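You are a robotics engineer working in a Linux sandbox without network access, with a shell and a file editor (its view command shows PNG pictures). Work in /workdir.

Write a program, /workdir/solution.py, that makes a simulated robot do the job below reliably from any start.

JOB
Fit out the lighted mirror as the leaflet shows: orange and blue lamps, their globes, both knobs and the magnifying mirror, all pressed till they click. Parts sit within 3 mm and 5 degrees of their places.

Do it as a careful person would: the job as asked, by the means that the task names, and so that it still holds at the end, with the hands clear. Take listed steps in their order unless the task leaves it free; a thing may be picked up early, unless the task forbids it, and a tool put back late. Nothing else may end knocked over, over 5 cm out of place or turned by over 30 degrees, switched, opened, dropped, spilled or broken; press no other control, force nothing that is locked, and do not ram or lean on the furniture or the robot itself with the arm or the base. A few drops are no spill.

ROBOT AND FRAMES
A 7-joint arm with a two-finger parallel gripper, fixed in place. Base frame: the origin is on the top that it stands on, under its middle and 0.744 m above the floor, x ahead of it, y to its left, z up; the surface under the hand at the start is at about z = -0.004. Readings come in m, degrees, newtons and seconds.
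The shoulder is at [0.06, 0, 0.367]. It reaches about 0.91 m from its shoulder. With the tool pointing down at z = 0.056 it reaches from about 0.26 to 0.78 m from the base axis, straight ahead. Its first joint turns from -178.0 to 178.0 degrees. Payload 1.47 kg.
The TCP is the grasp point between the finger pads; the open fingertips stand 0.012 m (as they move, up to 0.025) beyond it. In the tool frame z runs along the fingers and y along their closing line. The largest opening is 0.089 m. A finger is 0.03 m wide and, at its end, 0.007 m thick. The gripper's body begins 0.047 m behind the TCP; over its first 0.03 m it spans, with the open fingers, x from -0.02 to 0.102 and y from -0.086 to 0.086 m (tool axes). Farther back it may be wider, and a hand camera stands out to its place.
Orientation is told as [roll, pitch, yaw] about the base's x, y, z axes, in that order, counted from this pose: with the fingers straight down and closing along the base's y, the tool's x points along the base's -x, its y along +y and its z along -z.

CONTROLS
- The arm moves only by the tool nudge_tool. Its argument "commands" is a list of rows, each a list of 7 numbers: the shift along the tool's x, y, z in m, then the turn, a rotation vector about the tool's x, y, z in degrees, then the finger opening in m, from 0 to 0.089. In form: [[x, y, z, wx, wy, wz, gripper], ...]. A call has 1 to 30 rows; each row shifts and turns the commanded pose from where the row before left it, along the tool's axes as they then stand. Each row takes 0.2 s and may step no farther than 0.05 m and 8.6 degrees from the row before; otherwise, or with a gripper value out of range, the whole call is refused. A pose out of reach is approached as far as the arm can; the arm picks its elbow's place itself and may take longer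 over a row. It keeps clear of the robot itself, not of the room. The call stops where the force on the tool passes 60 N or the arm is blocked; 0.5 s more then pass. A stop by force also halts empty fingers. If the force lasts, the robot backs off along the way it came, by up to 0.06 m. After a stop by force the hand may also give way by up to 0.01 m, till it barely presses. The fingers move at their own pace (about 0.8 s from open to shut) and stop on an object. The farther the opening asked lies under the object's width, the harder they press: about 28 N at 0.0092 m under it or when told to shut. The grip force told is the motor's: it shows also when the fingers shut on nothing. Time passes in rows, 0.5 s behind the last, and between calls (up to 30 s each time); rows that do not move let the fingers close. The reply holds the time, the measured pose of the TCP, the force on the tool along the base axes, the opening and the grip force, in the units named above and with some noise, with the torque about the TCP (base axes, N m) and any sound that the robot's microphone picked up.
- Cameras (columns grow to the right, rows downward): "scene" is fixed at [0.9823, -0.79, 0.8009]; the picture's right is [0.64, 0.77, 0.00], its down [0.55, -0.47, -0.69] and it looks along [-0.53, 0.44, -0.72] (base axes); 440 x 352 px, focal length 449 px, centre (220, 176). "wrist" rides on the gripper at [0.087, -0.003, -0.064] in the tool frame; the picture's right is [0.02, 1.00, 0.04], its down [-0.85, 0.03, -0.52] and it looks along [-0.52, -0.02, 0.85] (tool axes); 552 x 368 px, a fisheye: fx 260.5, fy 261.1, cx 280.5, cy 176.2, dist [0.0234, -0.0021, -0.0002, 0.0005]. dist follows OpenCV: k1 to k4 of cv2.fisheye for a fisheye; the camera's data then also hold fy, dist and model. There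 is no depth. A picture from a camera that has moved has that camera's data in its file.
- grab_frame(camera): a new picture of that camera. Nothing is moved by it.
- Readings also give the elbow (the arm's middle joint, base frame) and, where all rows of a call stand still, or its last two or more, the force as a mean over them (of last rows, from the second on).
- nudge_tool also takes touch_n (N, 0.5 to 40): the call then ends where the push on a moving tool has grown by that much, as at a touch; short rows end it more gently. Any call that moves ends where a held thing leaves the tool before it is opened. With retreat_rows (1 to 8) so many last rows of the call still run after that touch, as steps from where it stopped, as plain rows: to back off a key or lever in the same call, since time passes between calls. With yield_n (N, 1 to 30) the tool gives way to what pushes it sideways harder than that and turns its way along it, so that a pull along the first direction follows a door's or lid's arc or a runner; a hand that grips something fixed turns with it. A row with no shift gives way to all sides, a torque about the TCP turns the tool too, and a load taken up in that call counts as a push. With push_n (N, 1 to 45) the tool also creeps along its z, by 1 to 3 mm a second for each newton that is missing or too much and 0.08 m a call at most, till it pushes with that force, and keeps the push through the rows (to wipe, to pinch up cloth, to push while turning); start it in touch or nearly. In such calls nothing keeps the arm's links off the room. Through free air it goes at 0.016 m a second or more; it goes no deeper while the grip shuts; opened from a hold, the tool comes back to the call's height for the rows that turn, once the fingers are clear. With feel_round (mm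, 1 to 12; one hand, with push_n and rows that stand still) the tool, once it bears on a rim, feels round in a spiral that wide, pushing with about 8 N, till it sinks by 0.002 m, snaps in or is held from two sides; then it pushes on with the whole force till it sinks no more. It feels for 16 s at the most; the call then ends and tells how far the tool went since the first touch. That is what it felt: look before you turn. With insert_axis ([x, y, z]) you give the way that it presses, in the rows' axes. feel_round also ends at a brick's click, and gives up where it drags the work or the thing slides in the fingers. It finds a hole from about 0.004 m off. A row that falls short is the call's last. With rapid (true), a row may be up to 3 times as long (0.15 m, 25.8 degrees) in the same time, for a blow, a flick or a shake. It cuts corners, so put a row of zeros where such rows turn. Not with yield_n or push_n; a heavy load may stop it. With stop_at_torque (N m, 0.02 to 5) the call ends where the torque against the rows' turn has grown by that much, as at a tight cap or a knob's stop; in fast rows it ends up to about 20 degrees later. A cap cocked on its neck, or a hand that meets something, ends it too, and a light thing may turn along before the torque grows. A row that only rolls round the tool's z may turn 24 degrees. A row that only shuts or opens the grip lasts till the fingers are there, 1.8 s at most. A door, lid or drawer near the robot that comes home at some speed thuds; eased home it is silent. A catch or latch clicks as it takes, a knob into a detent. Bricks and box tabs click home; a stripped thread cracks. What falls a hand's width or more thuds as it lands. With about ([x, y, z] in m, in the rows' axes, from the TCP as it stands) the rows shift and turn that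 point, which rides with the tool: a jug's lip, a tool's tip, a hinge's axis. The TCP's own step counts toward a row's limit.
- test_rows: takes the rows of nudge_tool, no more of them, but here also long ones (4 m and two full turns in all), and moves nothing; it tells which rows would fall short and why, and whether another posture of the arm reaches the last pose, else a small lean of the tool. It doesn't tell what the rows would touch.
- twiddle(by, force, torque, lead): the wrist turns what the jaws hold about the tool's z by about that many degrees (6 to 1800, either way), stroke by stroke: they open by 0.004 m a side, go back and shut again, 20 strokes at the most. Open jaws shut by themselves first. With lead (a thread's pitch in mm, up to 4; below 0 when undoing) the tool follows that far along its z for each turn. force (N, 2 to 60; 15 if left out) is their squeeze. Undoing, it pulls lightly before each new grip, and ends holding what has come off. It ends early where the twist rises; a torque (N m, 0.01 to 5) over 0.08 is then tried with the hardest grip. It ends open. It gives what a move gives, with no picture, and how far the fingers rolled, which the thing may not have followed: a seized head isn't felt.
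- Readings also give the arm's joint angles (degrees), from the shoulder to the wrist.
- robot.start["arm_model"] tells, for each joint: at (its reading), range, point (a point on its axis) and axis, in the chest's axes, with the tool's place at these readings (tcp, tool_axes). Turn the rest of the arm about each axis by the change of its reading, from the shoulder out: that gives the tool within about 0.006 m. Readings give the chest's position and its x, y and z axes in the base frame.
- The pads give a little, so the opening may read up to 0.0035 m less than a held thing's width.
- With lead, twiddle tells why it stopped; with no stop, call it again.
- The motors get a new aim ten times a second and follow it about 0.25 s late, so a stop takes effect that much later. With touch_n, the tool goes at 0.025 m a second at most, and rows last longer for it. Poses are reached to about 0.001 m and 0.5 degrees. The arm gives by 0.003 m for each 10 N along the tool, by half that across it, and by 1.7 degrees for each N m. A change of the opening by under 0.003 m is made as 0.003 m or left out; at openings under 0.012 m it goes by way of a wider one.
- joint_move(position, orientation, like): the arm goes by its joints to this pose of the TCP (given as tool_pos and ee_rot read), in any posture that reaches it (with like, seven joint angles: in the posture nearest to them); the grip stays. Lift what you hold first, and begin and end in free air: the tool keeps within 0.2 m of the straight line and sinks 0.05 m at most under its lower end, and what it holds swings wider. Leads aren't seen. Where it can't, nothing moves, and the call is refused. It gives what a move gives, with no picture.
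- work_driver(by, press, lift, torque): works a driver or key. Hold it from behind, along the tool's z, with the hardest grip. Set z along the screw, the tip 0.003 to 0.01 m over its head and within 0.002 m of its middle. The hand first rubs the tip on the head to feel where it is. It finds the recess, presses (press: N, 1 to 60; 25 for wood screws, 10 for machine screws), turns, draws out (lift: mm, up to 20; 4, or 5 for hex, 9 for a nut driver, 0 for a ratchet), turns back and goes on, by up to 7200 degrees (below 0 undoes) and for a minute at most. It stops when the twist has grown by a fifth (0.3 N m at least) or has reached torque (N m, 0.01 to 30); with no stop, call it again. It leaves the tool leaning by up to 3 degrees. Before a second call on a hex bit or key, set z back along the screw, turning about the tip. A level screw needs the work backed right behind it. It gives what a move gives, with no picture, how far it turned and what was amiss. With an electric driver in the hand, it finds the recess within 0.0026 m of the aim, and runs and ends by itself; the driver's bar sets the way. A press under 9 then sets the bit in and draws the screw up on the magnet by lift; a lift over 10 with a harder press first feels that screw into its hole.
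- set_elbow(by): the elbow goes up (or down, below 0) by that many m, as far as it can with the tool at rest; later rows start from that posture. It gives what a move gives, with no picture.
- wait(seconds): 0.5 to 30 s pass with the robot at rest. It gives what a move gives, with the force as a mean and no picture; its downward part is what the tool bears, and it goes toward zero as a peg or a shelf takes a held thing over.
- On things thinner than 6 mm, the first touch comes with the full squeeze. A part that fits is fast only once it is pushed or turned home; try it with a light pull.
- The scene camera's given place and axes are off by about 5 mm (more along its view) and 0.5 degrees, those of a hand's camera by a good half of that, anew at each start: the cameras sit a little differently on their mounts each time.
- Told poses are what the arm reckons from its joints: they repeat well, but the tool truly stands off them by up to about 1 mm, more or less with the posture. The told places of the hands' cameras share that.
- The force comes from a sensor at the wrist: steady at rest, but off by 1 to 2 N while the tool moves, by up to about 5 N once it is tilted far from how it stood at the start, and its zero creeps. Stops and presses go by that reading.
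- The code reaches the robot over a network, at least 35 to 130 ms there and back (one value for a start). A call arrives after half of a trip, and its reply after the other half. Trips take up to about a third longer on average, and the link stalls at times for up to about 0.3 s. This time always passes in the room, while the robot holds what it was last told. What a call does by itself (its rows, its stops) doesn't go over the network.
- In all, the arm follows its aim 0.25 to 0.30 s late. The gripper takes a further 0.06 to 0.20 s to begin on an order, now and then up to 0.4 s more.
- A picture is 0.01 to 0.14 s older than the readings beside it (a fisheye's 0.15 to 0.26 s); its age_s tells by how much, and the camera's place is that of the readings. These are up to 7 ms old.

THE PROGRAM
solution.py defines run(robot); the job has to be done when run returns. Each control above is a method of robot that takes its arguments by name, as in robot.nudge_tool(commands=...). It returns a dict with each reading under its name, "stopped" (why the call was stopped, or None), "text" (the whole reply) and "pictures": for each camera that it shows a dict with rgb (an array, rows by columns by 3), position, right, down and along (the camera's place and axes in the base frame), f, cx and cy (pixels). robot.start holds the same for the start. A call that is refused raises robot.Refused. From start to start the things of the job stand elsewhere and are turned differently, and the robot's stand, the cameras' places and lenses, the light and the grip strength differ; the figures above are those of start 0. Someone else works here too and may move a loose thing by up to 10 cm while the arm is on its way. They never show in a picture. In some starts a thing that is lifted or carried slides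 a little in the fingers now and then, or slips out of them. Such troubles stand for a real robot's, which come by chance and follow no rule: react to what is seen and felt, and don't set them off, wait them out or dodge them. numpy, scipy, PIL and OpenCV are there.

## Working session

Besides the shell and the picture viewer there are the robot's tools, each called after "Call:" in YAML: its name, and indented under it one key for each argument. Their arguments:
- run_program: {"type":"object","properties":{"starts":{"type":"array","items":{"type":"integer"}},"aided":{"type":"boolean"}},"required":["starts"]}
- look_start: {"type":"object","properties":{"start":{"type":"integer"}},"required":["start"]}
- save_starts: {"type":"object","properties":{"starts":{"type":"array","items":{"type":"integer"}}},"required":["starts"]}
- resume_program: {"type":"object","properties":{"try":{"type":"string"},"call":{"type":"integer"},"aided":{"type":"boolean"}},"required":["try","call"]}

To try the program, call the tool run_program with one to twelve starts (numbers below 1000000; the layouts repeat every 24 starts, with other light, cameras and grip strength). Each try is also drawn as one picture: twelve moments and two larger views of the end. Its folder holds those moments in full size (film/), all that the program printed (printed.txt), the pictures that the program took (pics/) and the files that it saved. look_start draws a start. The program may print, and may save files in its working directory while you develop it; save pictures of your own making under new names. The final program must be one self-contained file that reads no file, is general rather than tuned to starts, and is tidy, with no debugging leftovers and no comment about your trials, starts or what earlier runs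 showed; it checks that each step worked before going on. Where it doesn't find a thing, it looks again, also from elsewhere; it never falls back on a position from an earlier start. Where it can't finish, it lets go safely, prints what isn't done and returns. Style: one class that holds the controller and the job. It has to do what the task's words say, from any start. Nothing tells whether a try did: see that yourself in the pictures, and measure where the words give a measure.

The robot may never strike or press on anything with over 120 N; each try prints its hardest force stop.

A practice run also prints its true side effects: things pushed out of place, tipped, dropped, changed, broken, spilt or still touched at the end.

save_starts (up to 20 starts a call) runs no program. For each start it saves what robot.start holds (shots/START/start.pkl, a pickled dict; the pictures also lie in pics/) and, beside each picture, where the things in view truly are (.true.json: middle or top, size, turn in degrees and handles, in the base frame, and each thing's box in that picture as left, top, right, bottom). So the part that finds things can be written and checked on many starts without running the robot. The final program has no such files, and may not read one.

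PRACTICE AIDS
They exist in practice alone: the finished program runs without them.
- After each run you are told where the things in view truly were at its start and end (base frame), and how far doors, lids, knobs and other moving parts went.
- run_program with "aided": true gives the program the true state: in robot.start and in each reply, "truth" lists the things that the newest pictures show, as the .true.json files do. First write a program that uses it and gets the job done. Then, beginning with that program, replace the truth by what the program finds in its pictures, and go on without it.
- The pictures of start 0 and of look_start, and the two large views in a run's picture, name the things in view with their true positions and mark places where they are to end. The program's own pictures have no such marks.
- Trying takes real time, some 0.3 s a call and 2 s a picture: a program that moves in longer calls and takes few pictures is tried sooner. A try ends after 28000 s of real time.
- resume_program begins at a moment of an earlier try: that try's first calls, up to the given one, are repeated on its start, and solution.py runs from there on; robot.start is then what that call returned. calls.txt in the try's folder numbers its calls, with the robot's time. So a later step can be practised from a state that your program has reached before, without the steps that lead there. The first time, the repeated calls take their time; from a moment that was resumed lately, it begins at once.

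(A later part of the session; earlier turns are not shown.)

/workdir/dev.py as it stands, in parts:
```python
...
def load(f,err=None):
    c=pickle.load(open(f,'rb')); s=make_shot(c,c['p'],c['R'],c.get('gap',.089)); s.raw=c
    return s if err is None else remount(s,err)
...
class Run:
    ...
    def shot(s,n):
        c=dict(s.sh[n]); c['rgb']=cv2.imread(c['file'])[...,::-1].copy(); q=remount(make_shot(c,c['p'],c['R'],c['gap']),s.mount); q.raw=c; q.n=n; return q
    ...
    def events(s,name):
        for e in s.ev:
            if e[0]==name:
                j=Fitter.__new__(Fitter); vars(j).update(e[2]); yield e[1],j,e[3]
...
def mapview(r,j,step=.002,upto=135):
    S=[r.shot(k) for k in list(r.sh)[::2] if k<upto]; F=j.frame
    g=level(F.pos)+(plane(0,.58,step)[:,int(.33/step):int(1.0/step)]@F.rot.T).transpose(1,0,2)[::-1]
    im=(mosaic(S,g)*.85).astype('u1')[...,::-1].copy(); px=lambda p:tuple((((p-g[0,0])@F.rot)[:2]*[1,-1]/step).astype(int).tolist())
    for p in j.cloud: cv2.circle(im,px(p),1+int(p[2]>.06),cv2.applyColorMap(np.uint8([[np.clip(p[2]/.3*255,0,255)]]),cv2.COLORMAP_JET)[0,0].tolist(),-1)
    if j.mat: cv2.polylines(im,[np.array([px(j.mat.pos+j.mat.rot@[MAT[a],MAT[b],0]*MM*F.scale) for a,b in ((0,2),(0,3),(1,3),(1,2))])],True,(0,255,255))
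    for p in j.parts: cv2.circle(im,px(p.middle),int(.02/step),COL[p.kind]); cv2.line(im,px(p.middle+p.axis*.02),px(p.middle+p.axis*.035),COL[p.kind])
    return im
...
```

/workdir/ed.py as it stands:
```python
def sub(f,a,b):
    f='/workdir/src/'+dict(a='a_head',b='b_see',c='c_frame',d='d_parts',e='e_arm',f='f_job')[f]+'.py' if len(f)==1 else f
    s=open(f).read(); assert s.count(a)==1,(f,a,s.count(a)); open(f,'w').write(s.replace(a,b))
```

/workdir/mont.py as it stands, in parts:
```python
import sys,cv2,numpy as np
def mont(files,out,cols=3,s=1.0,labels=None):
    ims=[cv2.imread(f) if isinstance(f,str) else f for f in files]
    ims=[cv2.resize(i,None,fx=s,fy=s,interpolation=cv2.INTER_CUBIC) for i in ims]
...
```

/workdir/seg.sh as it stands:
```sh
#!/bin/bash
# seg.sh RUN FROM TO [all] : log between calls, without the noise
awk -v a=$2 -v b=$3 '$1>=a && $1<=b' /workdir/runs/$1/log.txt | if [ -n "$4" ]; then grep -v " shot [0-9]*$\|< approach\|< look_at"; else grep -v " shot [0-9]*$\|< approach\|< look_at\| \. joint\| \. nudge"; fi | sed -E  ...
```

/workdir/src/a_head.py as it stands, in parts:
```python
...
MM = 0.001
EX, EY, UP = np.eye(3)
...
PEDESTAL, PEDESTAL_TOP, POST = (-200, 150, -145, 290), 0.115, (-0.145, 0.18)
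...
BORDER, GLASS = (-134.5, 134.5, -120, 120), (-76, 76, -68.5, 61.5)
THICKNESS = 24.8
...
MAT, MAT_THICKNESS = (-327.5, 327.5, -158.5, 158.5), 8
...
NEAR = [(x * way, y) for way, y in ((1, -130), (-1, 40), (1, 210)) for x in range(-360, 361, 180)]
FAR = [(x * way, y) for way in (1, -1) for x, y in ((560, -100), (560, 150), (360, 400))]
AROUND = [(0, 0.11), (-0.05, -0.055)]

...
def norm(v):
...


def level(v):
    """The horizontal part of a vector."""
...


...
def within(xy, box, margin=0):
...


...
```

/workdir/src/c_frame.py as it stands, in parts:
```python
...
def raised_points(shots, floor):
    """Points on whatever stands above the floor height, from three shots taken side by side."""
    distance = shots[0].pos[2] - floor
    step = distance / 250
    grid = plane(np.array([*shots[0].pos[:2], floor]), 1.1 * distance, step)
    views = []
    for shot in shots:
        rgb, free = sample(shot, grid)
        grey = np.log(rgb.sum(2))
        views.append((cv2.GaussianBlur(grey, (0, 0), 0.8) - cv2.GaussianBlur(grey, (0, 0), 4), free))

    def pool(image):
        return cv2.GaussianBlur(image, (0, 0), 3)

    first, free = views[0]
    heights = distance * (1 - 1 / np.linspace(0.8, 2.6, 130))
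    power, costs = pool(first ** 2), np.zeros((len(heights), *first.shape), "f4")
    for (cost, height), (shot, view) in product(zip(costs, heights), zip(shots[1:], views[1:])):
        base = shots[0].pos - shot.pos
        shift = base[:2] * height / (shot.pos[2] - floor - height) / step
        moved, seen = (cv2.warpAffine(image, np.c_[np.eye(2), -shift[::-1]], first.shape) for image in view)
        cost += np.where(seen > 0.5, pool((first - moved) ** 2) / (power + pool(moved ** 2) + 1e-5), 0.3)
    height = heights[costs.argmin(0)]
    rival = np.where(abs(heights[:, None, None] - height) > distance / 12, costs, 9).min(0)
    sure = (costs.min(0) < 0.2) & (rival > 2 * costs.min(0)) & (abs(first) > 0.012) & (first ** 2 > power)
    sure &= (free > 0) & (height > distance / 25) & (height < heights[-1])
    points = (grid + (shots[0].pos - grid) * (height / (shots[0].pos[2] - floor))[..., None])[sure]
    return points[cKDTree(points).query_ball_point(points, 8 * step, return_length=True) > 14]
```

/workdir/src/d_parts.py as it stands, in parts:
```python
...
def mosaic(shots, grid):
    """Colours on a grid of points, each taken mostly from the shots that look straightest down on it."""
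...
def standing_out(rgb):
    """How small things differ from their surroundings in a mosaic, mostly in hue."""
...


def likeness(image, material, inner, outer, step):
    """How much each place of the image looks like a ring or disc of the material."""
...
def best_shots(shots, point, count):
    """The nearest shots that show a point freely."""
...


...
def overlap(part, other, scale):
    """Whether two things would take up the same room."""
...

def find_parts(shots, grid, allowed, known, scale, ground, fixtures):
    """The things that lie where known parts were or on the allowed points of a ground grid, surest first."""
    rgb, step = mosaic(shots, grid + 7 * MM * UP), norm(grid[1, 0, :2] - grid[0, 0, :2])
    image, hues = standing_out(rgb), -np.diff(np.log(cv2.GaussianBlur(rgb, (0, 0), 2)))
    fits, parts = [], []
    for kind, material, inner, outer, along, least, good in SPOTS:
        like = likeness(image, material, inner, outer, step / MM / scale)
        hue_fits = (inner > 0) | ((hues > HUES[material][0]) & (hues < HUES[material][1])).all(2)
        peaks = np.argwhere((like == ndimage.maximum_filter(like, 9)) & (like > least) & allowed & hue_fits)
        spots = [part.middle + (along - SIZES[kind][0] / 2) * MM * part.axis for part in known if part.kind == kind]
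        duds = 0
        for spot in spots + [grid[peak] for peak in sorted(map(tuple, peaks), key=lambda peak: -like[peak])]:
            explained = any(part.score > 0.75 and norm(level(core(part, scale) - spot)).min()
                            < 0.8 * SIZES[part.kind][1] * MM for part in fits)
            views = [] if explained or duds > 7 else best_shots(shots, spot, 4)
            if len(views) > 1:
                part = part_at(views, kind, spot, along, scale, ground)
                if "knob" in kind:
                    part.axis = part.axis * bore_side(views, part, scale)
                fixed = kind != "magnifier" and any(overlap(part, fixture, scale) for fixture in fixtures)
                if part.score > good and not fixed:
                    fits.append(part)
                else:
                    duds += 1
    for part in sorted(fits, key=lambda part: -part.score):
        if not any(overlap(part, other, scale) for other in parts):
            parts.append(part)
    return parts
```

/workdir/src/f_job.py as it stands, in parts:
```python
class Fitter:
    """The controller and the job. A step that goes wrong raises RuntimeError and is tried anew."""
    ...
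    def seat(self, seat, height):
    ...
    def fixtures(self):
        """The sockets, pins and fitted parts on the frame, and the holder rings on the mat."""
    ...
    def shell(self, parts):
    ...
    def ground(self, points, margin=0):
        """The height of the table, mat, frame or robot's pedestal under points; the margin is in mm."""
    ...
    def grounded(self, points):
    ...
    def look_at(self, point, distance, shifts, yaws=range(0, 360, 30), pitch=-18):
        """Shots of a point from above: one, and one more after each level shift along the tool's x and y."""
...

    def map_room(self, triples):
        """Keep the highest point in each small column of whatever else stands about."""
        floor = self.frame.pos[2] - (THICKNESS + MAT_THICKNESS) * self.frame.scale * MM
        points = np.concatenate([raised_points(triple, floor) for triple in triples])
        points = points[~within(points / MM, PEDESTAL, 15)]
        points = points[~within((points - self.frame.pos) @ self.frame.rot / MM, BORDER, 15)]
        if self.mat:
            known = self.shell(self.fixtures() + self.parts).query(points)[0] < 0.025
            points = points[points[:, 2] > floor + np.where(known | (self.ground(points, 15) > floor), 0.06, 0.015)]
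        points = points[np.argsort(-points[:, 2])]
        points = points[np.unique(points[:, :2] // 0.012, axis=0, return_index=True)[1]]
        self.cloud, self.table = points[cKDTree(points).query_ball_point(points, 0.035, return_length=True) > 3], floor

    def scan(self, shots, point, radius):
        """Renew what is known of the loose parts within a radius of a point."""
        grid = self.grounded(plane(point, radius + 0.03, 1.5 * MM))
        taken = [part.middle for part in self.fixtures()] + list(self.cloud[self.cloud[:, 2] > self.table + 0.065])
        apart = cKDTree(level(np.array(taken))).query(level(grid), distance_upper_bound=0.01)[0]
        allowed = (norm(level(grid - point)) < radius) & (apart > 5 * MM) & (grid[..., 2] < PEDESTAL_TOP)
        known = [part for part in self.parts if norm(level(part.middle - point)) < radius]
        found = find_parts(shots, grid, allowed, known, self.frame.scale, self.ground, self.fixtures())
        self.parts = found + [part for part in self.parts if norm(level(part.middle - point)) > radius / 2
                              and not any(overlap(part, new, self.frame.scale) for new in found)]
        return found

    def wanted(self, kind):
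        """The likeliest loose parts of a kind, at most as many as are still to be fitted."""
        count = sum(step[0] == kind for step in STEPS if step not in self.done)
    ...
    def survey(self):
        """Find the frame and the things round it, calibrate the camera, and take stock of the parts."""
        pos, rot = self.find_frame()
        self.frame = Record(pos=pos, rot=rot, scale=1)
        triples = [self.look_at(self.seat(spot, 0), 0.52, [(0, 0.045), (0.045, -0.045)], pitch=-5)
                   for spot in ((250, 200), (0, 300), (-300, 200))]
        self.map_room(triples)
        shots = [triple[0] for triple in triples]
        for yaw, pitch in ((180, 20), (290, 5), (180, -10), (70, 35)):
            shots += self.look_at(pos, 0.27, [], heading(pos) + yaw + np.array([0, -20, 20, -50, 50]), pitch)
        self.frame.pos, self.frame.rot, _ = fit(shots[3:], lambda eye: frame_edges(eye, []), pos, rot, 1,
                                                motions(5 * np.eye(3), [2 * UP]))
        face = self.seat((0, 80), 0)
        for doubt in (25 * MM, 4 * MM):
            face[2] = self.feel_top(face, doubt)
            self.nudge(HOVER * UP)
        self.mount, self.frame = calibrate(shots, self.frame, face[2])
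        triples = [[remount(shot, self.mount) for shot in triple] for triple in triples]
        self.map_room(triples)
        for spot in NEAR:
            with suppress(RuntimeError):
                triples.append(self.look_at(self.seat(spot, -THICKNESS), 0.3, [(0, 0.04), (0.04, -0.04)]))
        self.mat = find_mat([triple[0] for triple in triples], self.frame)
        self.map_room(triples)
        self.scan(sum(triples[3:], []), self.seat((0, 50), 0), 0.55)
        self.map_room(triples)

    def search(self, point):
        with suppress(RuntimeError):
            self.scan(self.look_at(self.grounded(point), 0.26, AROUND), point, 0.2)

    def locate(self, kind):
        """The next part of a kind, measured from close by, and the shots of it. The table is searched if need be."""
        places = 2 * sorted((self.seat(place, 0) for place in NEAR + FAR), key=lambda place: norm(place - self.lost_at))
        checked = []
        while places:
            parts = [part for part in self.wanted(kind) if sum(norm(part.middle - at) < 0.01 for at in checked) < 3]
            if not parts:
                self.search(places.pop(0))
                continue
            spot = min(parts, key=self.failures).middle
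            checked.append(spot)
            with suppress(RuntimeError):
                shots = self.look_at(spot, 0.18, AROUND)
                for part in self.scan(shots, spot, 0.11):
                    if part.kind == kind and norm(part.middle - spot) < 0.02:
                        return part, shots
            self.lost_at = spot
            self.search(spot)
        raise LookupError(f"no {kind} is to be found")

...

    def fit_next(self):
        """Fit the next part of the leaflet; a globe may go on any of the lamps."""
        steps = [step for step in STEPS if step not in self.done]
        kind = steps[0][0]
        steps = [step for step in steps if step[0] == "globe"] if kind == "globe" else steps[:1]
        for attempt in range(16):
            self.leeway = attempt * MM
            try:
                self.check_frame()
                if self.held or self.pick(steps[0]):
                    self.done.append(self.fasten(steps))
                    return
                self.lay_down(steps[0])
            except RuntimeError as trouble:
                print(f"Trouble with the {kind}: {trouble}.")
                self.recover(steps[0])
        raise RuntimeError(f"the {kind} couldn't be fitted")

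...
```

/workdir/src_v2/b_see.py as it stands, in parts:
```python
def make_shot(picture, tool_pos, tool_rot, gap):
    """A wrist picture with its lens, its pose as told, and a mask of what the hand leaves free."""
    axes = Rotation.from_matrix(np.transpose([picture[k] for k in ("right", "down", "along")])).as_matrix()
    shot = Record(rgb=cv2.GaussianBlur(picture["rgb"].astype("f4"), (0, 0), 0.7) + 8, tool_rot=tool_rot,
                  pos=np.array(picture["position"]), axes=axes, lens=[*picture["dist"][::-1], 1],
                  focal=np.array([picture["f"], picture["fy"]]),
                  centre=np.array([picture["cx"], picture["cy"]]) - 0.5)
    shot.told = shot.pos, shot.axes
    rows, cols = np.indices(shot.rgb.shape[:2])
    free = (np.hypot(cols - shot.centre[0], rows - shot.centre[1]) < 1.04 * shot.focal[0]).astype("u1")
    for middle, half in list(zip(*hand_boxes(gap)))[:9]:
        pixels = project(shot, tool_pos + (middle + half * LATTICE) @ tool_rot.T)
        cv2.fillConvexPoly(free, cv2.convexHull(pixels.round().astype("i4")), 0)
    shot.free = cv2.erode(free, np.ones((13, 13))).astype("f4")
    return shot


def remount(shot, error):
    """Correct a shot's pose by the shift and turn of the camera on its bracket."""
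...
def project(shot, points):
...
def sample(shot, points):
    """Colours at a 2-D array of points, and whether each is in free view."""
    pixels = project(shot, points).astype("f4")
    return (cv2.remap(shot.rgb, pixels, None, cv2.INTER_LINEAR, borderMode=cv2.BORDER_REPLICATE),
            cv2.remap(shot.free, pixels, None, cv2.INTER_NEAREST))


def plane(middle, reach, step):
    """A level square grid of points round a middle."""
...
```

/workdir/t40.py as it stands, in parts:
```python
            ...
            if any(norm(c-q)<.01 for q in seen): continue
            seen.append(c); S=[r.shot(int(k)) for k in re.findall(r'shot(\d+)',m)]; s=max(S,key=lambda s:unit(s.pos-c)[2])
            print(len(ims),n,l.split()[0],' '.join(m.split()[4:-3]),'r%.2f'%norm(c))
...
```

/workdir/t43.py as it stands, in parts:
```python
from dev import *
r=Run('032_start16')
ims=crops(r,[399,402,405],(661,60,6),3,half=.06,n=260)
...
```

View /workdir/v/a.png

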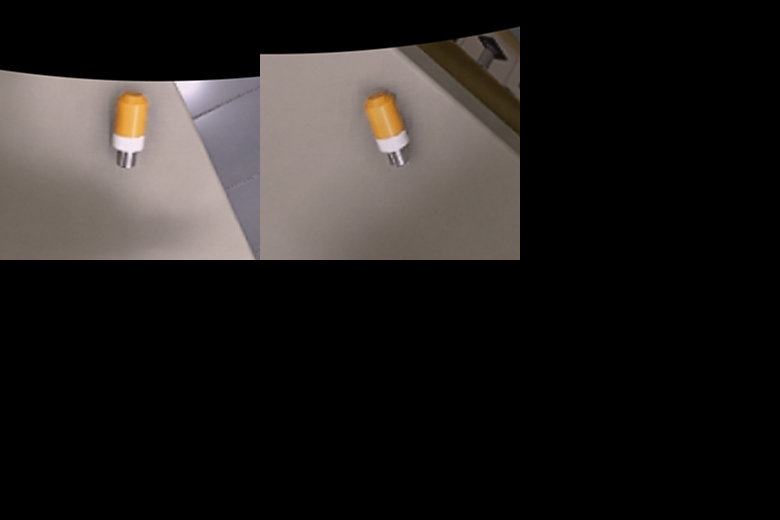

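```bash
cd /workdir; cat > t44.py <<'E'
import dev
from dev import *
r=Run('032_start16')
for n,j,a in r.events('scan'):
    if n==405:
        S=[r.shot(i) for i in a[0]]; point=a[1]
        grid=j.grounded(plane(point,.23,1.5*MM)); rgb=mosaic(S,grid+7*MM*UP)
        image,hues=standing_out(rgb),-np.diff(np.log(cv2.GaussianBlur(rgb,(0,0),2)))
        like=likeness(image,'orange',0,8,1.5/j.frame.scale)
        m=norm(level(grid-[.661,.06,0]))<.02
        k=np.unravel_index(np.where(m,like,-1).argmax(),like.shape); print(like[k],hues[k],grid[k], len(best_shots(S,grid[k],4)))
        cnt=sum(sample(s,grid)[1] for s in S)
        cv2.imwrite('v/a.png',np.hstack([rgb[...,::-1].clip(0,255).astype('u1'),np.repeat((cnt*80).astype('u1')[...,None],3,2)]))
E
python3 t44.py
```

```text
0.6955795541912806 [0.3  0.66] [ 0.67  0.07 -0.  ] 1
```

View /workdir/v/a.png

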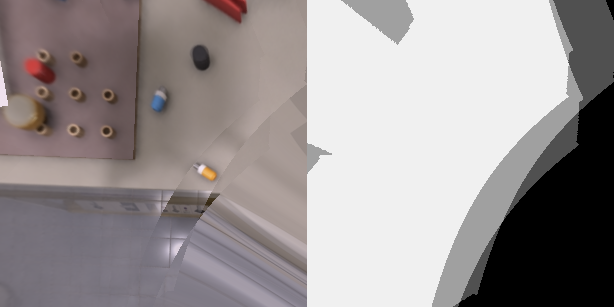

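```bash
cd /workdir; for r in 21 23; do echo == $r; grep -B3 "no room" runs/032_start$r/log.txt | grep "< locate" | cut -c1-100; done; n=$(grep "no room" runs/032_start23/log.txt | tail -1 | awk '{print $1}'); ./seg.sh 032_start23 $((n+20)) $((n+45)) all | grep -v "look_at\|scan" | tail -32; echo == 3; n=$(grep "go into its seat" runs/032_start3/log.txt | head -1 | awk '{print $1}'); ./seg.sh 032_start3 $((n-85)) $((n-45)) all| cut -c1-120 | tail -48; echo $n
```

```text
== 21
 604 1502    < locate [globe@[ 300.9 -630.3   22.4] ax[  0   0 100] s0.88 l0.00, [shot598, shot601, 
1111 2556    < locate [globe@[ 300.8 -630.3   22.4] ax[  0   0 100] s0.89 l0.00, [shot1105, shot1108
1139 2602    < locate [globe@[ 300.9 -630.6   22.4] ax[  0   0 100] s0.88 l0.00, [shot1133, shot1136
== 23
 992 2251    < locate [globe@[ 175.2 -652.3   14.7] ax[  0   0 100] s0.78 l0.00, [shot986, shot989, 
1015 2296    < locate [globe@[ 142.6 -685.    11.9] ax[ 98 -19  -2] s0.75 l0.00, [shot1009, shot1012
1092 2433    < locate [globe@[ 142.7 -685.1   11.9] ax[ 98 -19  -2] s0.72 l0.00, [shot1086, shot1089
1114 2471    < locate [globe@[ 174.8 -652.3   14.7] ax[  0   0 100] s0.76 l0.00, [shot1108, shot1111
1136 2515    < locate [globe@[ 141.7 -684.7   11.9] ax[ 98 -19  -2] s0.79 l0.00, [shot1130, shot1133
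1160 2563    < locate [globe@[ 174.9 -652.2   14.7] ax[  0   0 100] s0.77 l0.00, [shot1154, shot1157
1183 globe@[ 141.8 -684.9 11.9] ax[ 98 -19 -2] s0.79 l0.00
1183 < locate [globe@[ 141.8 -684.9 11.9] ax[ 98 -19 -2] s0.79 l0.00, [shot1177, shot1180, shot1183]]
1184 . nudge [ 100.1 -617.6 130.9] F [-0.4 -1.6 -0.2] g54.8 
1184 > approach [pose[ 142.1 -684.9 29.7] yaw-100 pitch0 roll0 gap54 cost10.8 room-3.6]
1185 . joint [ 115.1 -640. 113.2] F [-0.2 -1.3 -0.3] g54.8 [-82 51 -2 74 0 57 -70] 
1186 . joint [ 129. -662.2 99.9] F [-0.3 -1.2 -0.1] g54.8 [ -82 56 -1 68 0 57 -116] 
1187 . joint [ 142.4 -685. 99.6] F [-0.2 -1. -0.2] g54.8 [ -83 61 0 59 -1 59 -161] 
1188 . joint [ 142. -684.8 79.8] F [-0.2 -1.3 -0.2] g54.8 [ -83 63 0 59 -2 57 -160] 
1190 fit fit_part [-1.7 0.2 0.1] 0.0deg s0.58
1190 fit fit_part [-0.2 0.2 0. ] 0.0deg s0.75
1190 > take [ 141.9 -684.8 29.7] arr globe@[ 0. 0. 17.8] ax[ 0 100 0] s0.00 l0.00
1191 . nudge [ 142.6 -684.5 35.1] F [-0.3 -1.2 -0.1] g54.8 
1192 . nudge [ 142.1 -685.7 30.2] F [-0.5 -1.2 -0.1] g54.8 
1193 . nudge [ 142. -685.7 30.2] F [-0.4 -1.1 0.2] g42.9 
1194 . nudge [ 141.8 -685.1 41.6] F [-0.3 -1.3 -0.3] g42.9 
1195 . nudge [ 141.8 -684.9 79.7] F [-0.2 -1.4 -0.6] g42.9 
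1195 < take True
1195 < pick False
1195 > lay_down [globe, [106, 24.2], 2]
1195 > approach [pose[ 289.7 -582.4 37.5] yaw-90 pitch15 roll0 gap50 cost0.5 room13.9, pose[ 289.7 -582.4 37.5] yaw-90 pitch15 roll0 gap50 cost0.5 roo
1196 . joint [ 141.9 -684.6 100.3] F [-0.4 -1.3 0. ] g42.9 [ -83 61 1 60 -2 58 -160] 
1197 . joint [ 290.9 -581.9 100.5] F [-0.2 -1.5 -0.4] g42.9 [ -71 59 1 61 3 73 -161] 
1198 . joint [ 290.2 -583. 87.5] F [-0.5 -1.6 0.2] g42.9 [ -71 61 1 61 3 71 -161] 
1199 . nudge [ 289.8 -581.6 45.4] F [-0.6 -1.7 -0.3] g42.9 
1200 . nudge [ 289.8 -582. 38.5] F [-0.6 -1.4 0.2] g42.9 STOP
1201 . nudge [ 289.8 -582. 38.4] F [-0.4 -1.5 -0.3] g50.8 
1202 . nudge [ 289.4 -581.1 88.2] F [-0.4 -1.5 -0.3] g50.8 
1202 > check_frame
1203 . nudge [ 289.6 -581.5 88.7] F [-0.3 -1.7 -0.3] g88.8 
1203 > approach [pose[ 528. -362.6 219.2] yaw-180 pitch-18 roll0 gap89 cost5.4 room20.0..153]
1204 . joint [ 369. -508.3 131.8] F [-0.4 -1.5 -0.1] g88.8 [ -59 49 0 75 0 70 -118] 
1205 . joint [ 448.4 -434.9 175.8] F [-0.2 -1.7 -0.1] g88.8 [-46 43 0 78 -5 73 -74] 
== 3
475 fit fit_part [ 0.3 -1.3 0. ] 0.0deg s0.69
475 > take [553.9 26.1 23.8] arr blue lamp@[-4.7 -0. 28.8] ax[-74 0 -67] s0.00 l0.00
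476 . nudge [554.2 26.3 29.5] F [-1.2 0.9 0.5] g26.4 
477 . nudge [553.8 26.6 24. ] F [-1.3 0.9 0.7] g26.4 
478 . nudge [553.9 26.6 24. ] F [-1.2 0.9 0.6] g14.1 
479 . nudge [553.5 26.3 36.3] F [-1.2 0.7 0.6] g14.1 
480 . nudge [552.5 25.9 74.3] F [-1.1 0.9 0.5] g14.1 
480 < take True
480 < pick True
480 > fasten [[blue lamp, [-106, 24.2], 0]]
480 > find_catch [[blue lamp, [-106, 24.2], 0]]
480 > set_in [blue lamp, [-106, 24.2], 0]
480 > hover_over [blue lamp, [-106, 24.2], 0]
480 > approach [pose[ 432. -470.3 60.6] yaw15 pitch-48 roll0 gap22 cost1.6 room4.8..4]
481 . joint [552.8 24.5 113.8] F [-1.3 0.8 0.5] g14.1 [ 23 31 -6 118 -53 50 137] 
482 . joint [ 512.8 -139.8 114.7] F [-0.3 0.7 -0.4] g14.1 [-10 31 -1 110 -15 55 106] 
483 . joint [ 472.5 -304.4 114. ] F [ 0.6 -0.3 -0.4] g14.1 [-44 36 0 102 20 57 78] 
484 . joint [ 432.2 -469.9 114.8] F [ 0.4 -0.5 0.4] g14.1 [-71 42 7 101 64 48 49] 
485 . joint [ 432.2 -470. 110.3] F [ 0.5 -0.6 0.2] g14.1 [-71 43 7 101 64 48 49] 
487 fit fit_frame [0.5 0.1 0. ] 0.1deg s0.88
487 < hover_over pose[ 432. -470.3 60.6] yaw15 pitch-48 roll0 gap22 cost1.6 room4.8
488 . nudge [ 431.9 -470.8 74.7] F [ 0.5 -0.7 0.4] g14.1 
489 . nudge [ 431.7 -470.8 71.1] F [ 0.4 -0.7 1.1] g14.1 STOP
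490 . nudge [ 431.8 -470.6 73.4] F [ 0.5 -0.6 0.3] g14.1 
491 . nudge [ 432.5 -469.4 73.1] F [ 0.4 -0.6 0.4] g14.1 
492 . nudge [ 432.8 -470.1 70.9] F [ 0.7 -0.5 0.9] g14.1 STOP
493 . nudge [ 432.6 -470. 72.9] F [ 0.3 -0.5 0.3] g14.1 
494 . nudge [ 431.6 -470.4 74. ] F [ 0.4 -0.6 0.3] g14.1 
495 . nudge [ 431.5 -469.1 71.3] F [ 0.5 -0.7 1.1] g14.1 STOP
496 . nudge [ 431.3 -469.2 73.6] F [ 0.2 -0.7 0.1] g14.1 
497 . nudge [ 432.5 -470.1 73.3] F [ 0.4 -0.6 0.3] g14.1 
498 . nudge [ 433.1 -470. 71.2] F [ 0.8 -0.7 0.8] g14.1 STOP
499 . nudge [ 431.6 -470.4 73.3] F [ 0.2 -0.6 0.2] g14.1 
500 . nudge [ 432.6 -470. 72.8] F [ 0.3 -0.6 0.3] g14.1 
501 . nudge [ 432.6 -470.3 71. ] F [ 0.3 -0.4 1.1] g14.1 STOP
502 . nudge [ 432.5 -470.2 73. ] F [ 0.3 -0.6 0.3] g14.1 
503 . nudge [ 431.5 -469.7 73.2] F [ 0.5 -0.5 0.2] g14.1 
504 . nudge [ 431.3 -469.5 71.1] F [ 0.6 -0.7 0.8] g14.1 STOP
505 . nudge [ 431.2 -469.6 73.5] F [ 0.5 -0.5 0.3] g14.1 
506 . nudge [ 433.7 -471.6 73.3] F [ 0.4 -0.6 0.3] g14.1 
507 . nudge [ 433.1 -471.8 71.3] F [ 0.5 -0.3 0.9] g14.1 STOP
508 . nudge [ 432.8 -471.6 73.2] F [ 0.5 -0.5 0.4] g14.1 
509 . nudge [ 432.5 -469.5 74.2] F [ 0.4 -0.5 0.3] g14.1 
510 . nudge [ 432.6 -469.4 71.1] F [ 0.6 -0.6 0.9] g14.1 STOP
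511 . nudge [ 432.6 -469.4 73.2] F [ 0.4 -0.6 0.3] g14.1 
512 . nudge [ 431.1 -469.4 73.1] F [ 0.4 -0.7 0.4] g14.1 
513 . nudge [ 432.3 -470.6 70.9] F [ 0.7 -0.7 1. ] g14.1 STOP
514 . nudge [ 432.1 -469.7 72.7] F [ 0.5 -0.6 0.3] g14.1 
559
```

```bash
cd /workdir; cat > t45.py <<'E'
from dev import *
rows=[]
for name,n0,c in (('032_start21',1139,(301,-630,22)),('032_start23',1160,(160,-668,14))):
    r=Run(name)
    for n,j,a in r.events('scan'):
        if n==n0:
            C=np.array(c)*MM; cl=j.cloud; d=norm(level(cl-C)); print(name,(cl[np.argsort(d)[:12]]*1e3).round().astype(int).tolist())
            print([(p.kind,(p.middle*1e3).round().tolist(),round(p.score,2)) for p in j.parts if norm(p.middle-C)<.1])
            S=[r.shot(i) for i in a[0]]; ims=[]
            for s in S[:2]:
                im=s.raw['rgb'][...,::-1].copy()
                for p in project(s,cl[d<.15]): cv2.circle(im,tuple(p.astype(int).tolist()),1,(0,0,255),-1)
                cv2.circle(im,tuple(project(s,C).astype(int).tolist()),3,(0,255,0),-1); ims.append(im)
            rows.append(np.hstack(ims))
cv2.imwrite('v/a.png',np.vstack(rows))
E
python3 t45.py
```

```text
032_start21 [[313, -606, 135], [303, -603, 135], [333, -603, 132], [331, -600, 130], [305, -740, 76], [277, -738, 76], [298, -741, 76], [243, -727, 77], [270, -739, 77], [319, -743, 74], [301, -745, 76], [300, -745, 76]]
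[('globe', [301.0, -631.0, 22.0], np.float64(0.84))]
032_start23 [[161, -663, 21], [155, -670, 21], [169, -663, 22], [157, -657, 21], [170, -678, 16], [173, -660, 22], [168, -684, 15], [169, -685, 15], [146, -652, 16], [181, -672, 24], [155, -645, 22], [135, -672, 28]]
[('globe', [142.0, -685.0, 12.0], np.float64(0.81)), ('globe', [175.0, -652.0, 15.0], np.float64(0.76))]
```

View /workdir/v/a.png

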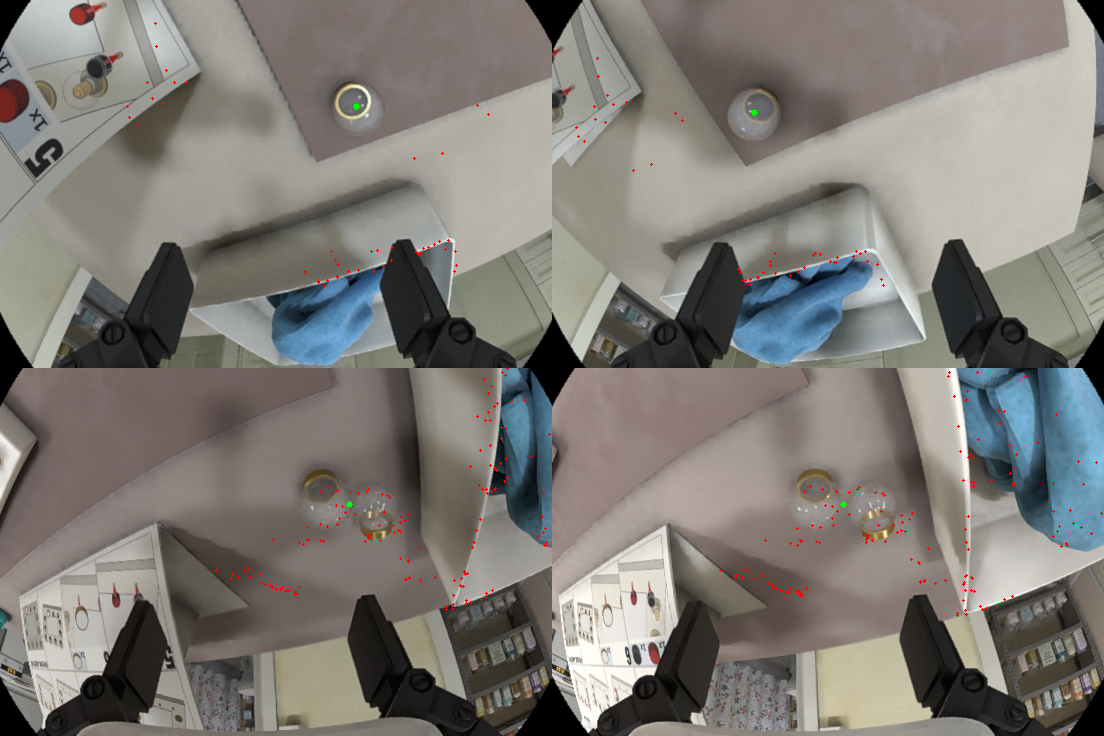

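```bash
cd /workdir; cp -r src src_v3; cat ed.py; cat > e11.py <<'E'
from ed import sub
sub('c','''    height = heights[costs.argmin(0)]
    rival = np.where(abs(heights[:, None, None] - height) > distance / 12, costs, 9).min(0)
    sure = (costs.min(0) < 0.2) & (rival > 2 * costs.min(0)) & (abs(first) > 0.012) & (first ** 2 > power)
    sure &= (free > 0) & (height > distance / 25) & (height < heights[-1])
''','''    least = costs.min(0)
    height = heights[(costs == least).argmax(0)]
    sure = (least < 0.2) & (abs(first) > 0.012) & (first ** 2 > power)
    sure &= (free > 0) & (height > distance / 25) & (height < heights[-1])
    for cost, rival in zip(costs, heights):
        sure &= (cost > 2 * least) | (abs(rival - height) < distance / 12)
''')
E
python3 e11.py; cat > t46.py <<'E'
from dev import *
import resource,os
cv2.setNumThreads(1)
for name in sys.argv[1:]:
    r=Run(name); t=time.time()
    n,j,a=next(r.events('scan')); ks=list(r.sh); 
    L=open(r.dir+'/log.txt').read(); import re
    first=[int(x) for x in re.findall(r'shot(\d+)',re.search(r'> map_room.*',L).group(0))]
    ids=first+a[0]; P=[raised_points([r.shot(i) for i in ids[k:k+3]],j.table) for k in range(0,len(ids),3)]
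    pickle.dump(P,open(r.dir.replace('runs/','v/raw_')+'.pkl','wb'))
    print(name,len(P),sum(map(len,P)),int(time.time()-t),resource.getrusage(0).ru_maxrss//1024,flush=True)
E
export OMP_NUM_THREADS=1 OPENBLAS_NUM_THREADS=1; (python3 t46.py 032_start{16,19,21,23,3,9} 031_start5 &  python3 t46.py 029_start{2,4,6,7} 031_start{8,10,14}; wait)
```

```text
def sub(f,a,b):
    f='/workdir/src/'+dict(a='a_head',b='b_see',c='c_frame',d='d_parts',e='e_arm',f='f_job')[f]+'.py' if len(f)==1 else f
    s=open(f).read(); assert s.count(a)==1,(f,a,s.count(a)); open(f,'w').write(s.replace(a,b))
029_start2 18 132729 32 380
032_start16 18 132778 32 380
029_start4 18 132550 32 389
032_start19 18 146030 32 390
032_start21 18 151827 33 391
029_start6 18 153748 34 390
032_start23 18 148895 33 394
029_start7 18 126766 33 390
032_start3 18 140261 33 394
031_start8 18 148873 33 391
032_start9 18 141835 33 394
031_start10 18 150906 33 397
031_start5 18 150087 33 420
031_start14 18 160899 33 402
```

```bash
cd /workdir; cat > t47.py <<'E'
from dev import *
ims=[]
for name in sys.argv[1:]:
    r=Run(name); n,j,a=next(r.events('fit_next')); P=pickle.load(open(f'v/raw_{name}.pkl','rb')); floor=j.table
    pts=np.concatenate(P); ids=np.repeat(np.arange(len(P)),[len(p) for p in P])
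    sup=sum(cKDTree(p).query(pts,distance_upper_bound=.03)[0]<.03 for p in P if len(p))
    keep=~within(pts/MM,PEDESTAL,15)&~within((pts-j.frame.pos)@j.frame.rot/MM,BORDER,15)
    known=j.shell(j.fixtures()+j.parts).query(pts)[0]<.025
    keep&=pts[:,2]>floor+np.where(known|(j.ground(pts,15)>floor),.06,.015)
    Q=np.c_[pts,sup][keep]; Q=Q[np.argsort(-Q[:,2])]; Q=Q[np.unique(Q[:,:2]//.012,axis=0,return_index=True)[1]]
    Q=Q[cKDTree(Q[:,:3]).query_ball_point(Q[:,:3],.035,return_length=True)>3]
    j.cloud=Q[Q[:,3]>1,:3]; step=.0023; im=mapview(r,j,step,upto=n); F=j.frame
    g=level(F.pos)+(plane(0,.58,step)[:,int(.33/step):int(1.0/step)]@F.rot.T).transpose(1,0,2)[::-1]; px=lambda p:tuple((((p-g[0,0])@F.rot)[:2]*[1,-1]/step).astype(int).tolist())
    for p in Q[Q[:,3]<2,:3]: cv2.drawMarker(im,px(p),(255,0,255) if p[2]>.06 else (255,255,255),cv2.MARKER_TILTED_CROSS,6)
    cv2.putText(im,name[4:],(5,15),0,.5,(0,255,255)); ims.append(im)
cv2.imwrite('v/a.png',np.vstack([np.hstack(ims[i:i+3]) for i in range(0,len(ims),3)]))
E
python3 t47.py 032_start{16,19,21,23,3,9} 029_start{2,4,6,7} 031_start{8,10}
```

```text
(no output)
```

View /workdir/v/a.png

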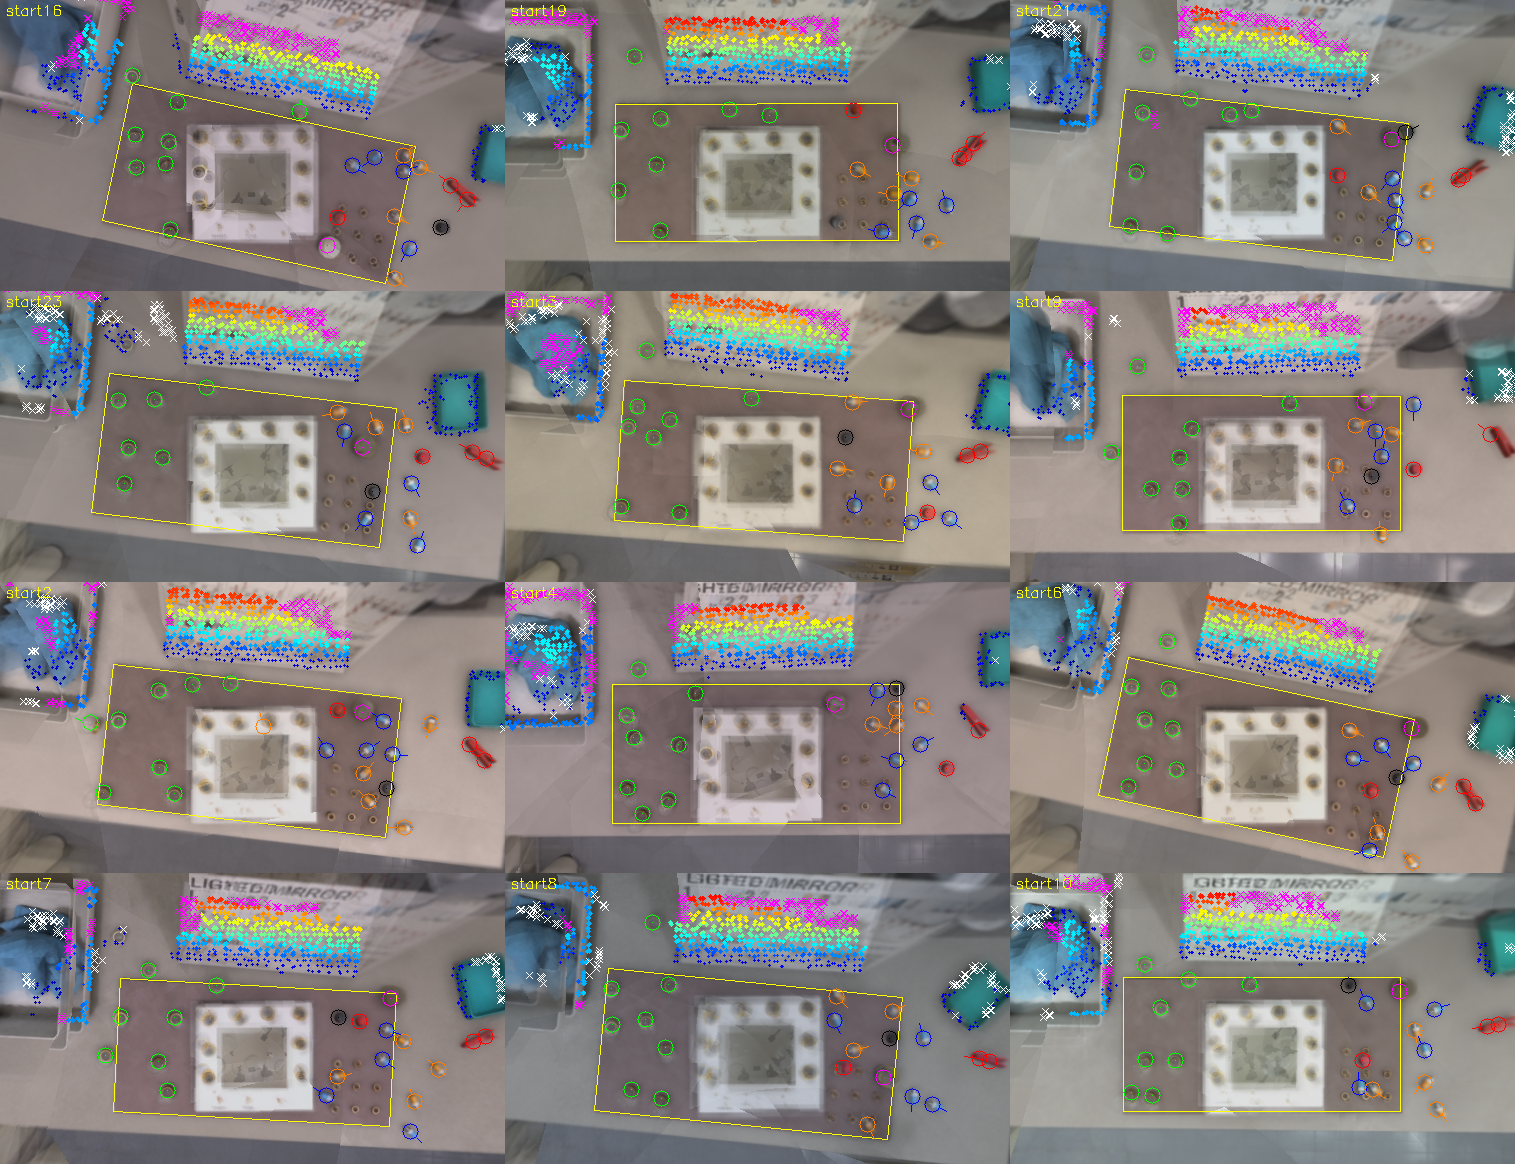

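```bash
cd /workdir; cat > e12.py <<'E'
from ed import sub
sub('b','''    shot = Record(rgb=cv2.GaussianBlur(picture["rgb"].astype("f4"), (0, 0), 0.7) + 8, tool_rot=tool_rot,
''','''    shot = Record(rgb=cv2.GaussianBlur((picture["rgb"].astype("u2") + 8) * 128, (0, 0), 0.7), tool_rot=tool_rot,
''')
sub('b','''cv2.erode(free, np.ones((13, 13))).astype("f4")''','''cv2.erode(free, np.ones((13, 13)))''')
sub('b','''cv2.INTER_LINEAR, borderMode=cv2.BORDER_REPLICATE),''','''cv2.INTER_LINEAR, borderMode=cv2.BORDER_REPLICATE).astype("f4") / 128,''')
sub('c','''        return cv2.GaussianBlur(image, (0, 0), 3)
''','''        return cv2.GaussianBlur(cv2.pyrDown(image), (0, 0), 1.4)
''')
sub('c','''    power, costs = pool(first ** 2), np.zeros((len(heights), *first.shape), "f4")
''','''    power = pool(first ** 2)
    costs = np.zeros((len(heights), *power.shape), "f4")
''')
sub('c','''np.where(seen > 0.5, pool''','''np.where(seen[::2, ::2], pool''')
sub('c','''    least = costs.min(0)
''','''    first, free, grid, least = first[::2, ::2], free[::2, ::2], grid[::2, ::2], costs.min(0)
''')
sub('c','return_length=True) > 14]','return_length=True) > 4]')
sub('d','''    rgb, step = mosaic(shots, grid + 7 * MM * UP), norm(grid[1, 0, :2] - grid[0, 0, :2])
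''','''    rgb = np.concatenate([mosaic(shots, strip + 7 * MM * UP) for strip in np.array_split(grid, 12)])
    step = norm(grid[1, 0, :2] - grid[0, 0, :2])
''')
sub('a','''FAR = [(x * way, y) for way in (1, -1) for x, y in ((560, -100), (560, 150), (360, 400))]
''','''EVERYWHERE = list(product(range(-600, 601, 200), (-220, -20, 180, 360)))
''')
sub('f','''    def map_room(self, triples):
        """Keep the highest point in each small column of whatever else stands about."""
        floor = self.frame.pos[2] - (THICKNESS + MAT_THICKNESS) * self.frame.scale * MM
        points = np.concatenate([raised_points(triple, floor) for triple in triples])
        points = points[~within(points / MM, PEDESTAL, 15)]
        points = points[~within((points - self.frame.pos) @ self.frame.rot / MM, BORDER, 15)]
        if self.mat:
            known = self.shell(self.fixtures() + self.parts).query(points)[0] < 0.025
            points = points[points[:, 2] > floor + np.where(known | (self.ground(points, 15) > floor), 0.06, 0.015)]
        points = points[np.argsort(-points[:, 2])]
        points = points[np.unique(points[:, :2] // 0.012, axis=0, return_index=True)[1]]
        self.cloud, self.table = points[cKDTree(points).query_ball_point(points, 0.035, return_length=True) > 3], floor
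''','''    def map_room(self, triples):
        """Keep the highest point in each small column of whatever else stands about; on the mat, it must show twice."""
        self.table = self.frame.pos[2] - (THICKNESS + MAT_THICKNESS) * self.frame.scale * MM
        sightings = [raised_points(triple, self.table) for triple in triples]
        points = np.concatenate(sightings)
        points = points[~within(points / MM, PEDESTAL, 15) & (points[:, 2] > self.table + 0.015)]
        points = points[~within((points - self.frame.pos) @ self.frame.rot / MM, BORDER, 15)]
        twice = sum(cKDTree(seen).query(points, distance_upper_bound=0.02)[0] < 0.02 for seen in sightings) > 1
        points = points[(self.ground(points, 15) == self.table) | (twice & (points[:, 2] > self.table + 0.06))]
        points = points[np.argsort(-points[:, 2])]
        points = points[np.unique(points[:, :2] // 0.012, axis=0, return_index=True)[1]]
        self.cloud = points[cKDTree(points).query_ball_point(points, 0.035, return_length=True) > 3]
''')
sub('f','''                              and not any(overlap(part, new, self.frame.scale) for new in found)]
        return found
''','''                              and not any(overlap(part, new, self.frame.scale) for new in found)]
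        explained = self.shell(self.fixtures() + found).query(self.cloud)[0] < 0.025
        self.cloud = self.cloud[~explained | (self.cloud[:, 2] > self.table + 0.06)]
        return found
''')
sub('f','''        self.scan(sum(triples[3:], []), self.seat((0, 50), 0), 0.55)
        self.map_room(triples)
''','''        self.scan(sum(triples[3:], []), self.seat((0, 50), 0), 0.55)
''')
sub('f','''self.look_at(self.grounded(point), 0.26, AROUND), point, 0.2)''','''self.look_at(self.grounded(point), 0.27, AROUND, pitch=-29), point, 0.2)''')
sub('f','''for place in NEAR + FAR)''','''for place in EVERYWHERE)''')
E
python3 e12.py; cat > t48.py <<'E'
"""replay the survey offline: memory, time, map"""
import dev
from dev import *
import resource,re
rss=lambda: resource.getrusage(0).ru_maxrss//1024
ims=[]
for name in sys.argv[2:]:
    r=Run(name); n,j0,a=next(r.events('fit_next')); r.ev=None; mount=r.mount; r.mount=np.zeros(6)
    L=open(r.dir+'/log.txt').read().split('> fit_next')[0]
    looks=[[int(x) for x in re.findall(r'shot(\d+)',l)] if '<' in l else None for l in re.findall(r'[<!] look_at.*',L)]
    feel=[float(x) for x in re.findall(r'< feel_top (\S+)',L)]
    j=Fitter.__new__(Fitter); j.mount,j.frame,j.mat,j.table=np.zeros(6),None,None,.3; j.cloud,j.parts,j.done,j.pos=np.empty((0,3)),[],[],np.zeros(3)
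    def look(*a,**k):
        ids=looks.pop(0)
        if ids is None: raise RuntimeError
        S=[remount(r.shot(i),j.mount) for i in ids]
        for s in S: s.raw=None
        return S
    j.look_at=look; j.feel_top=lambda *a: feel.pop(0); j.nudge=lambda *a,**k:0
    t=time.process_time(); out=[name,rss()]
    if not ims:
      for f in 'calibrate find_mat find_parts match_frame'.split():
        def w(*a,_f=getattr(dev,f),_n=f):
            b=rss(); t1=time.process_time(); o=_f(*a); out.append('%s %d>%d %ds'%(_n,b,rss(),time.process_time()-t1)); return o
        setattr(dev,f,w)
    j.survey(); print(*out,'cpu',int(time.process_time()-t),(j.frame.pos-j0.frame.pos)*1e3,len(j.parts),len(j0.parts),flush=True)
    r.mount=mount; ims.append((r,j,n,name))
pics=[]
for r,j,n,name in ims:
    im=mapview(r,j,.0023,upto=n); cv2.putText(im,name[4:],(5,15),0,.5,(0,255,255)); pics.append(im)
cv2.imwrite(sys.argv[1],np.hstack(pics))
E
export OMP_NUM_THREADS=1 OPENBLAS_NUM_THREADS=1; (python3 t48.py v/m1.png 032_start{16,21,23} & python3 t48.py v/m2.png 032_start{3,9,19}; wait); python3 -c "
import cv2,numpy as np; cv2.imwrite('v/a.png',np.vstack([cv2.imread('v/m1.png'),cv2.imread('v/m2.png')]))"
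```

```text
032_start16 103 match_frame 117>119 0s calibrate 208>208 1s find_mat 218>218 9s find_parts 285>312 41s cpu 77 [-0.  0. -0.] 21 21
032_start3 103 match_frame 116>118 0s calibrate 209>209 1s find_mat 213>213 9s find_parts 282>310 43s cpu 80 [-0. -0.  0.] 21 21
032_start9 310 match_frame 310>310 0s calibrate 310>310 1s find_mat 310>310 10s find_parts 310>314 26s cpu 62 [0. 0. 0.] 20 20
032_start21 312 match_frame 312>312 0s calibrate 312>312 1s find_mat 312>312 9s find_parts 312>317 33s cpu 68 [-0.  0.  0.] 21 21
032_start19 314 match_frame 314>314 0s calibrate 314>314 1s find_mat 314>314 9s find_parts 314>317 32s cpu 67 [-0. -0.  0.] 21 21
032_start23 317 match_frame 317>317 0s calibrate 317>317 1s find_mat 317>317 9s find_parts 317>322 29s cpu 64 [0.   0.01 0.  ] 19 19
```

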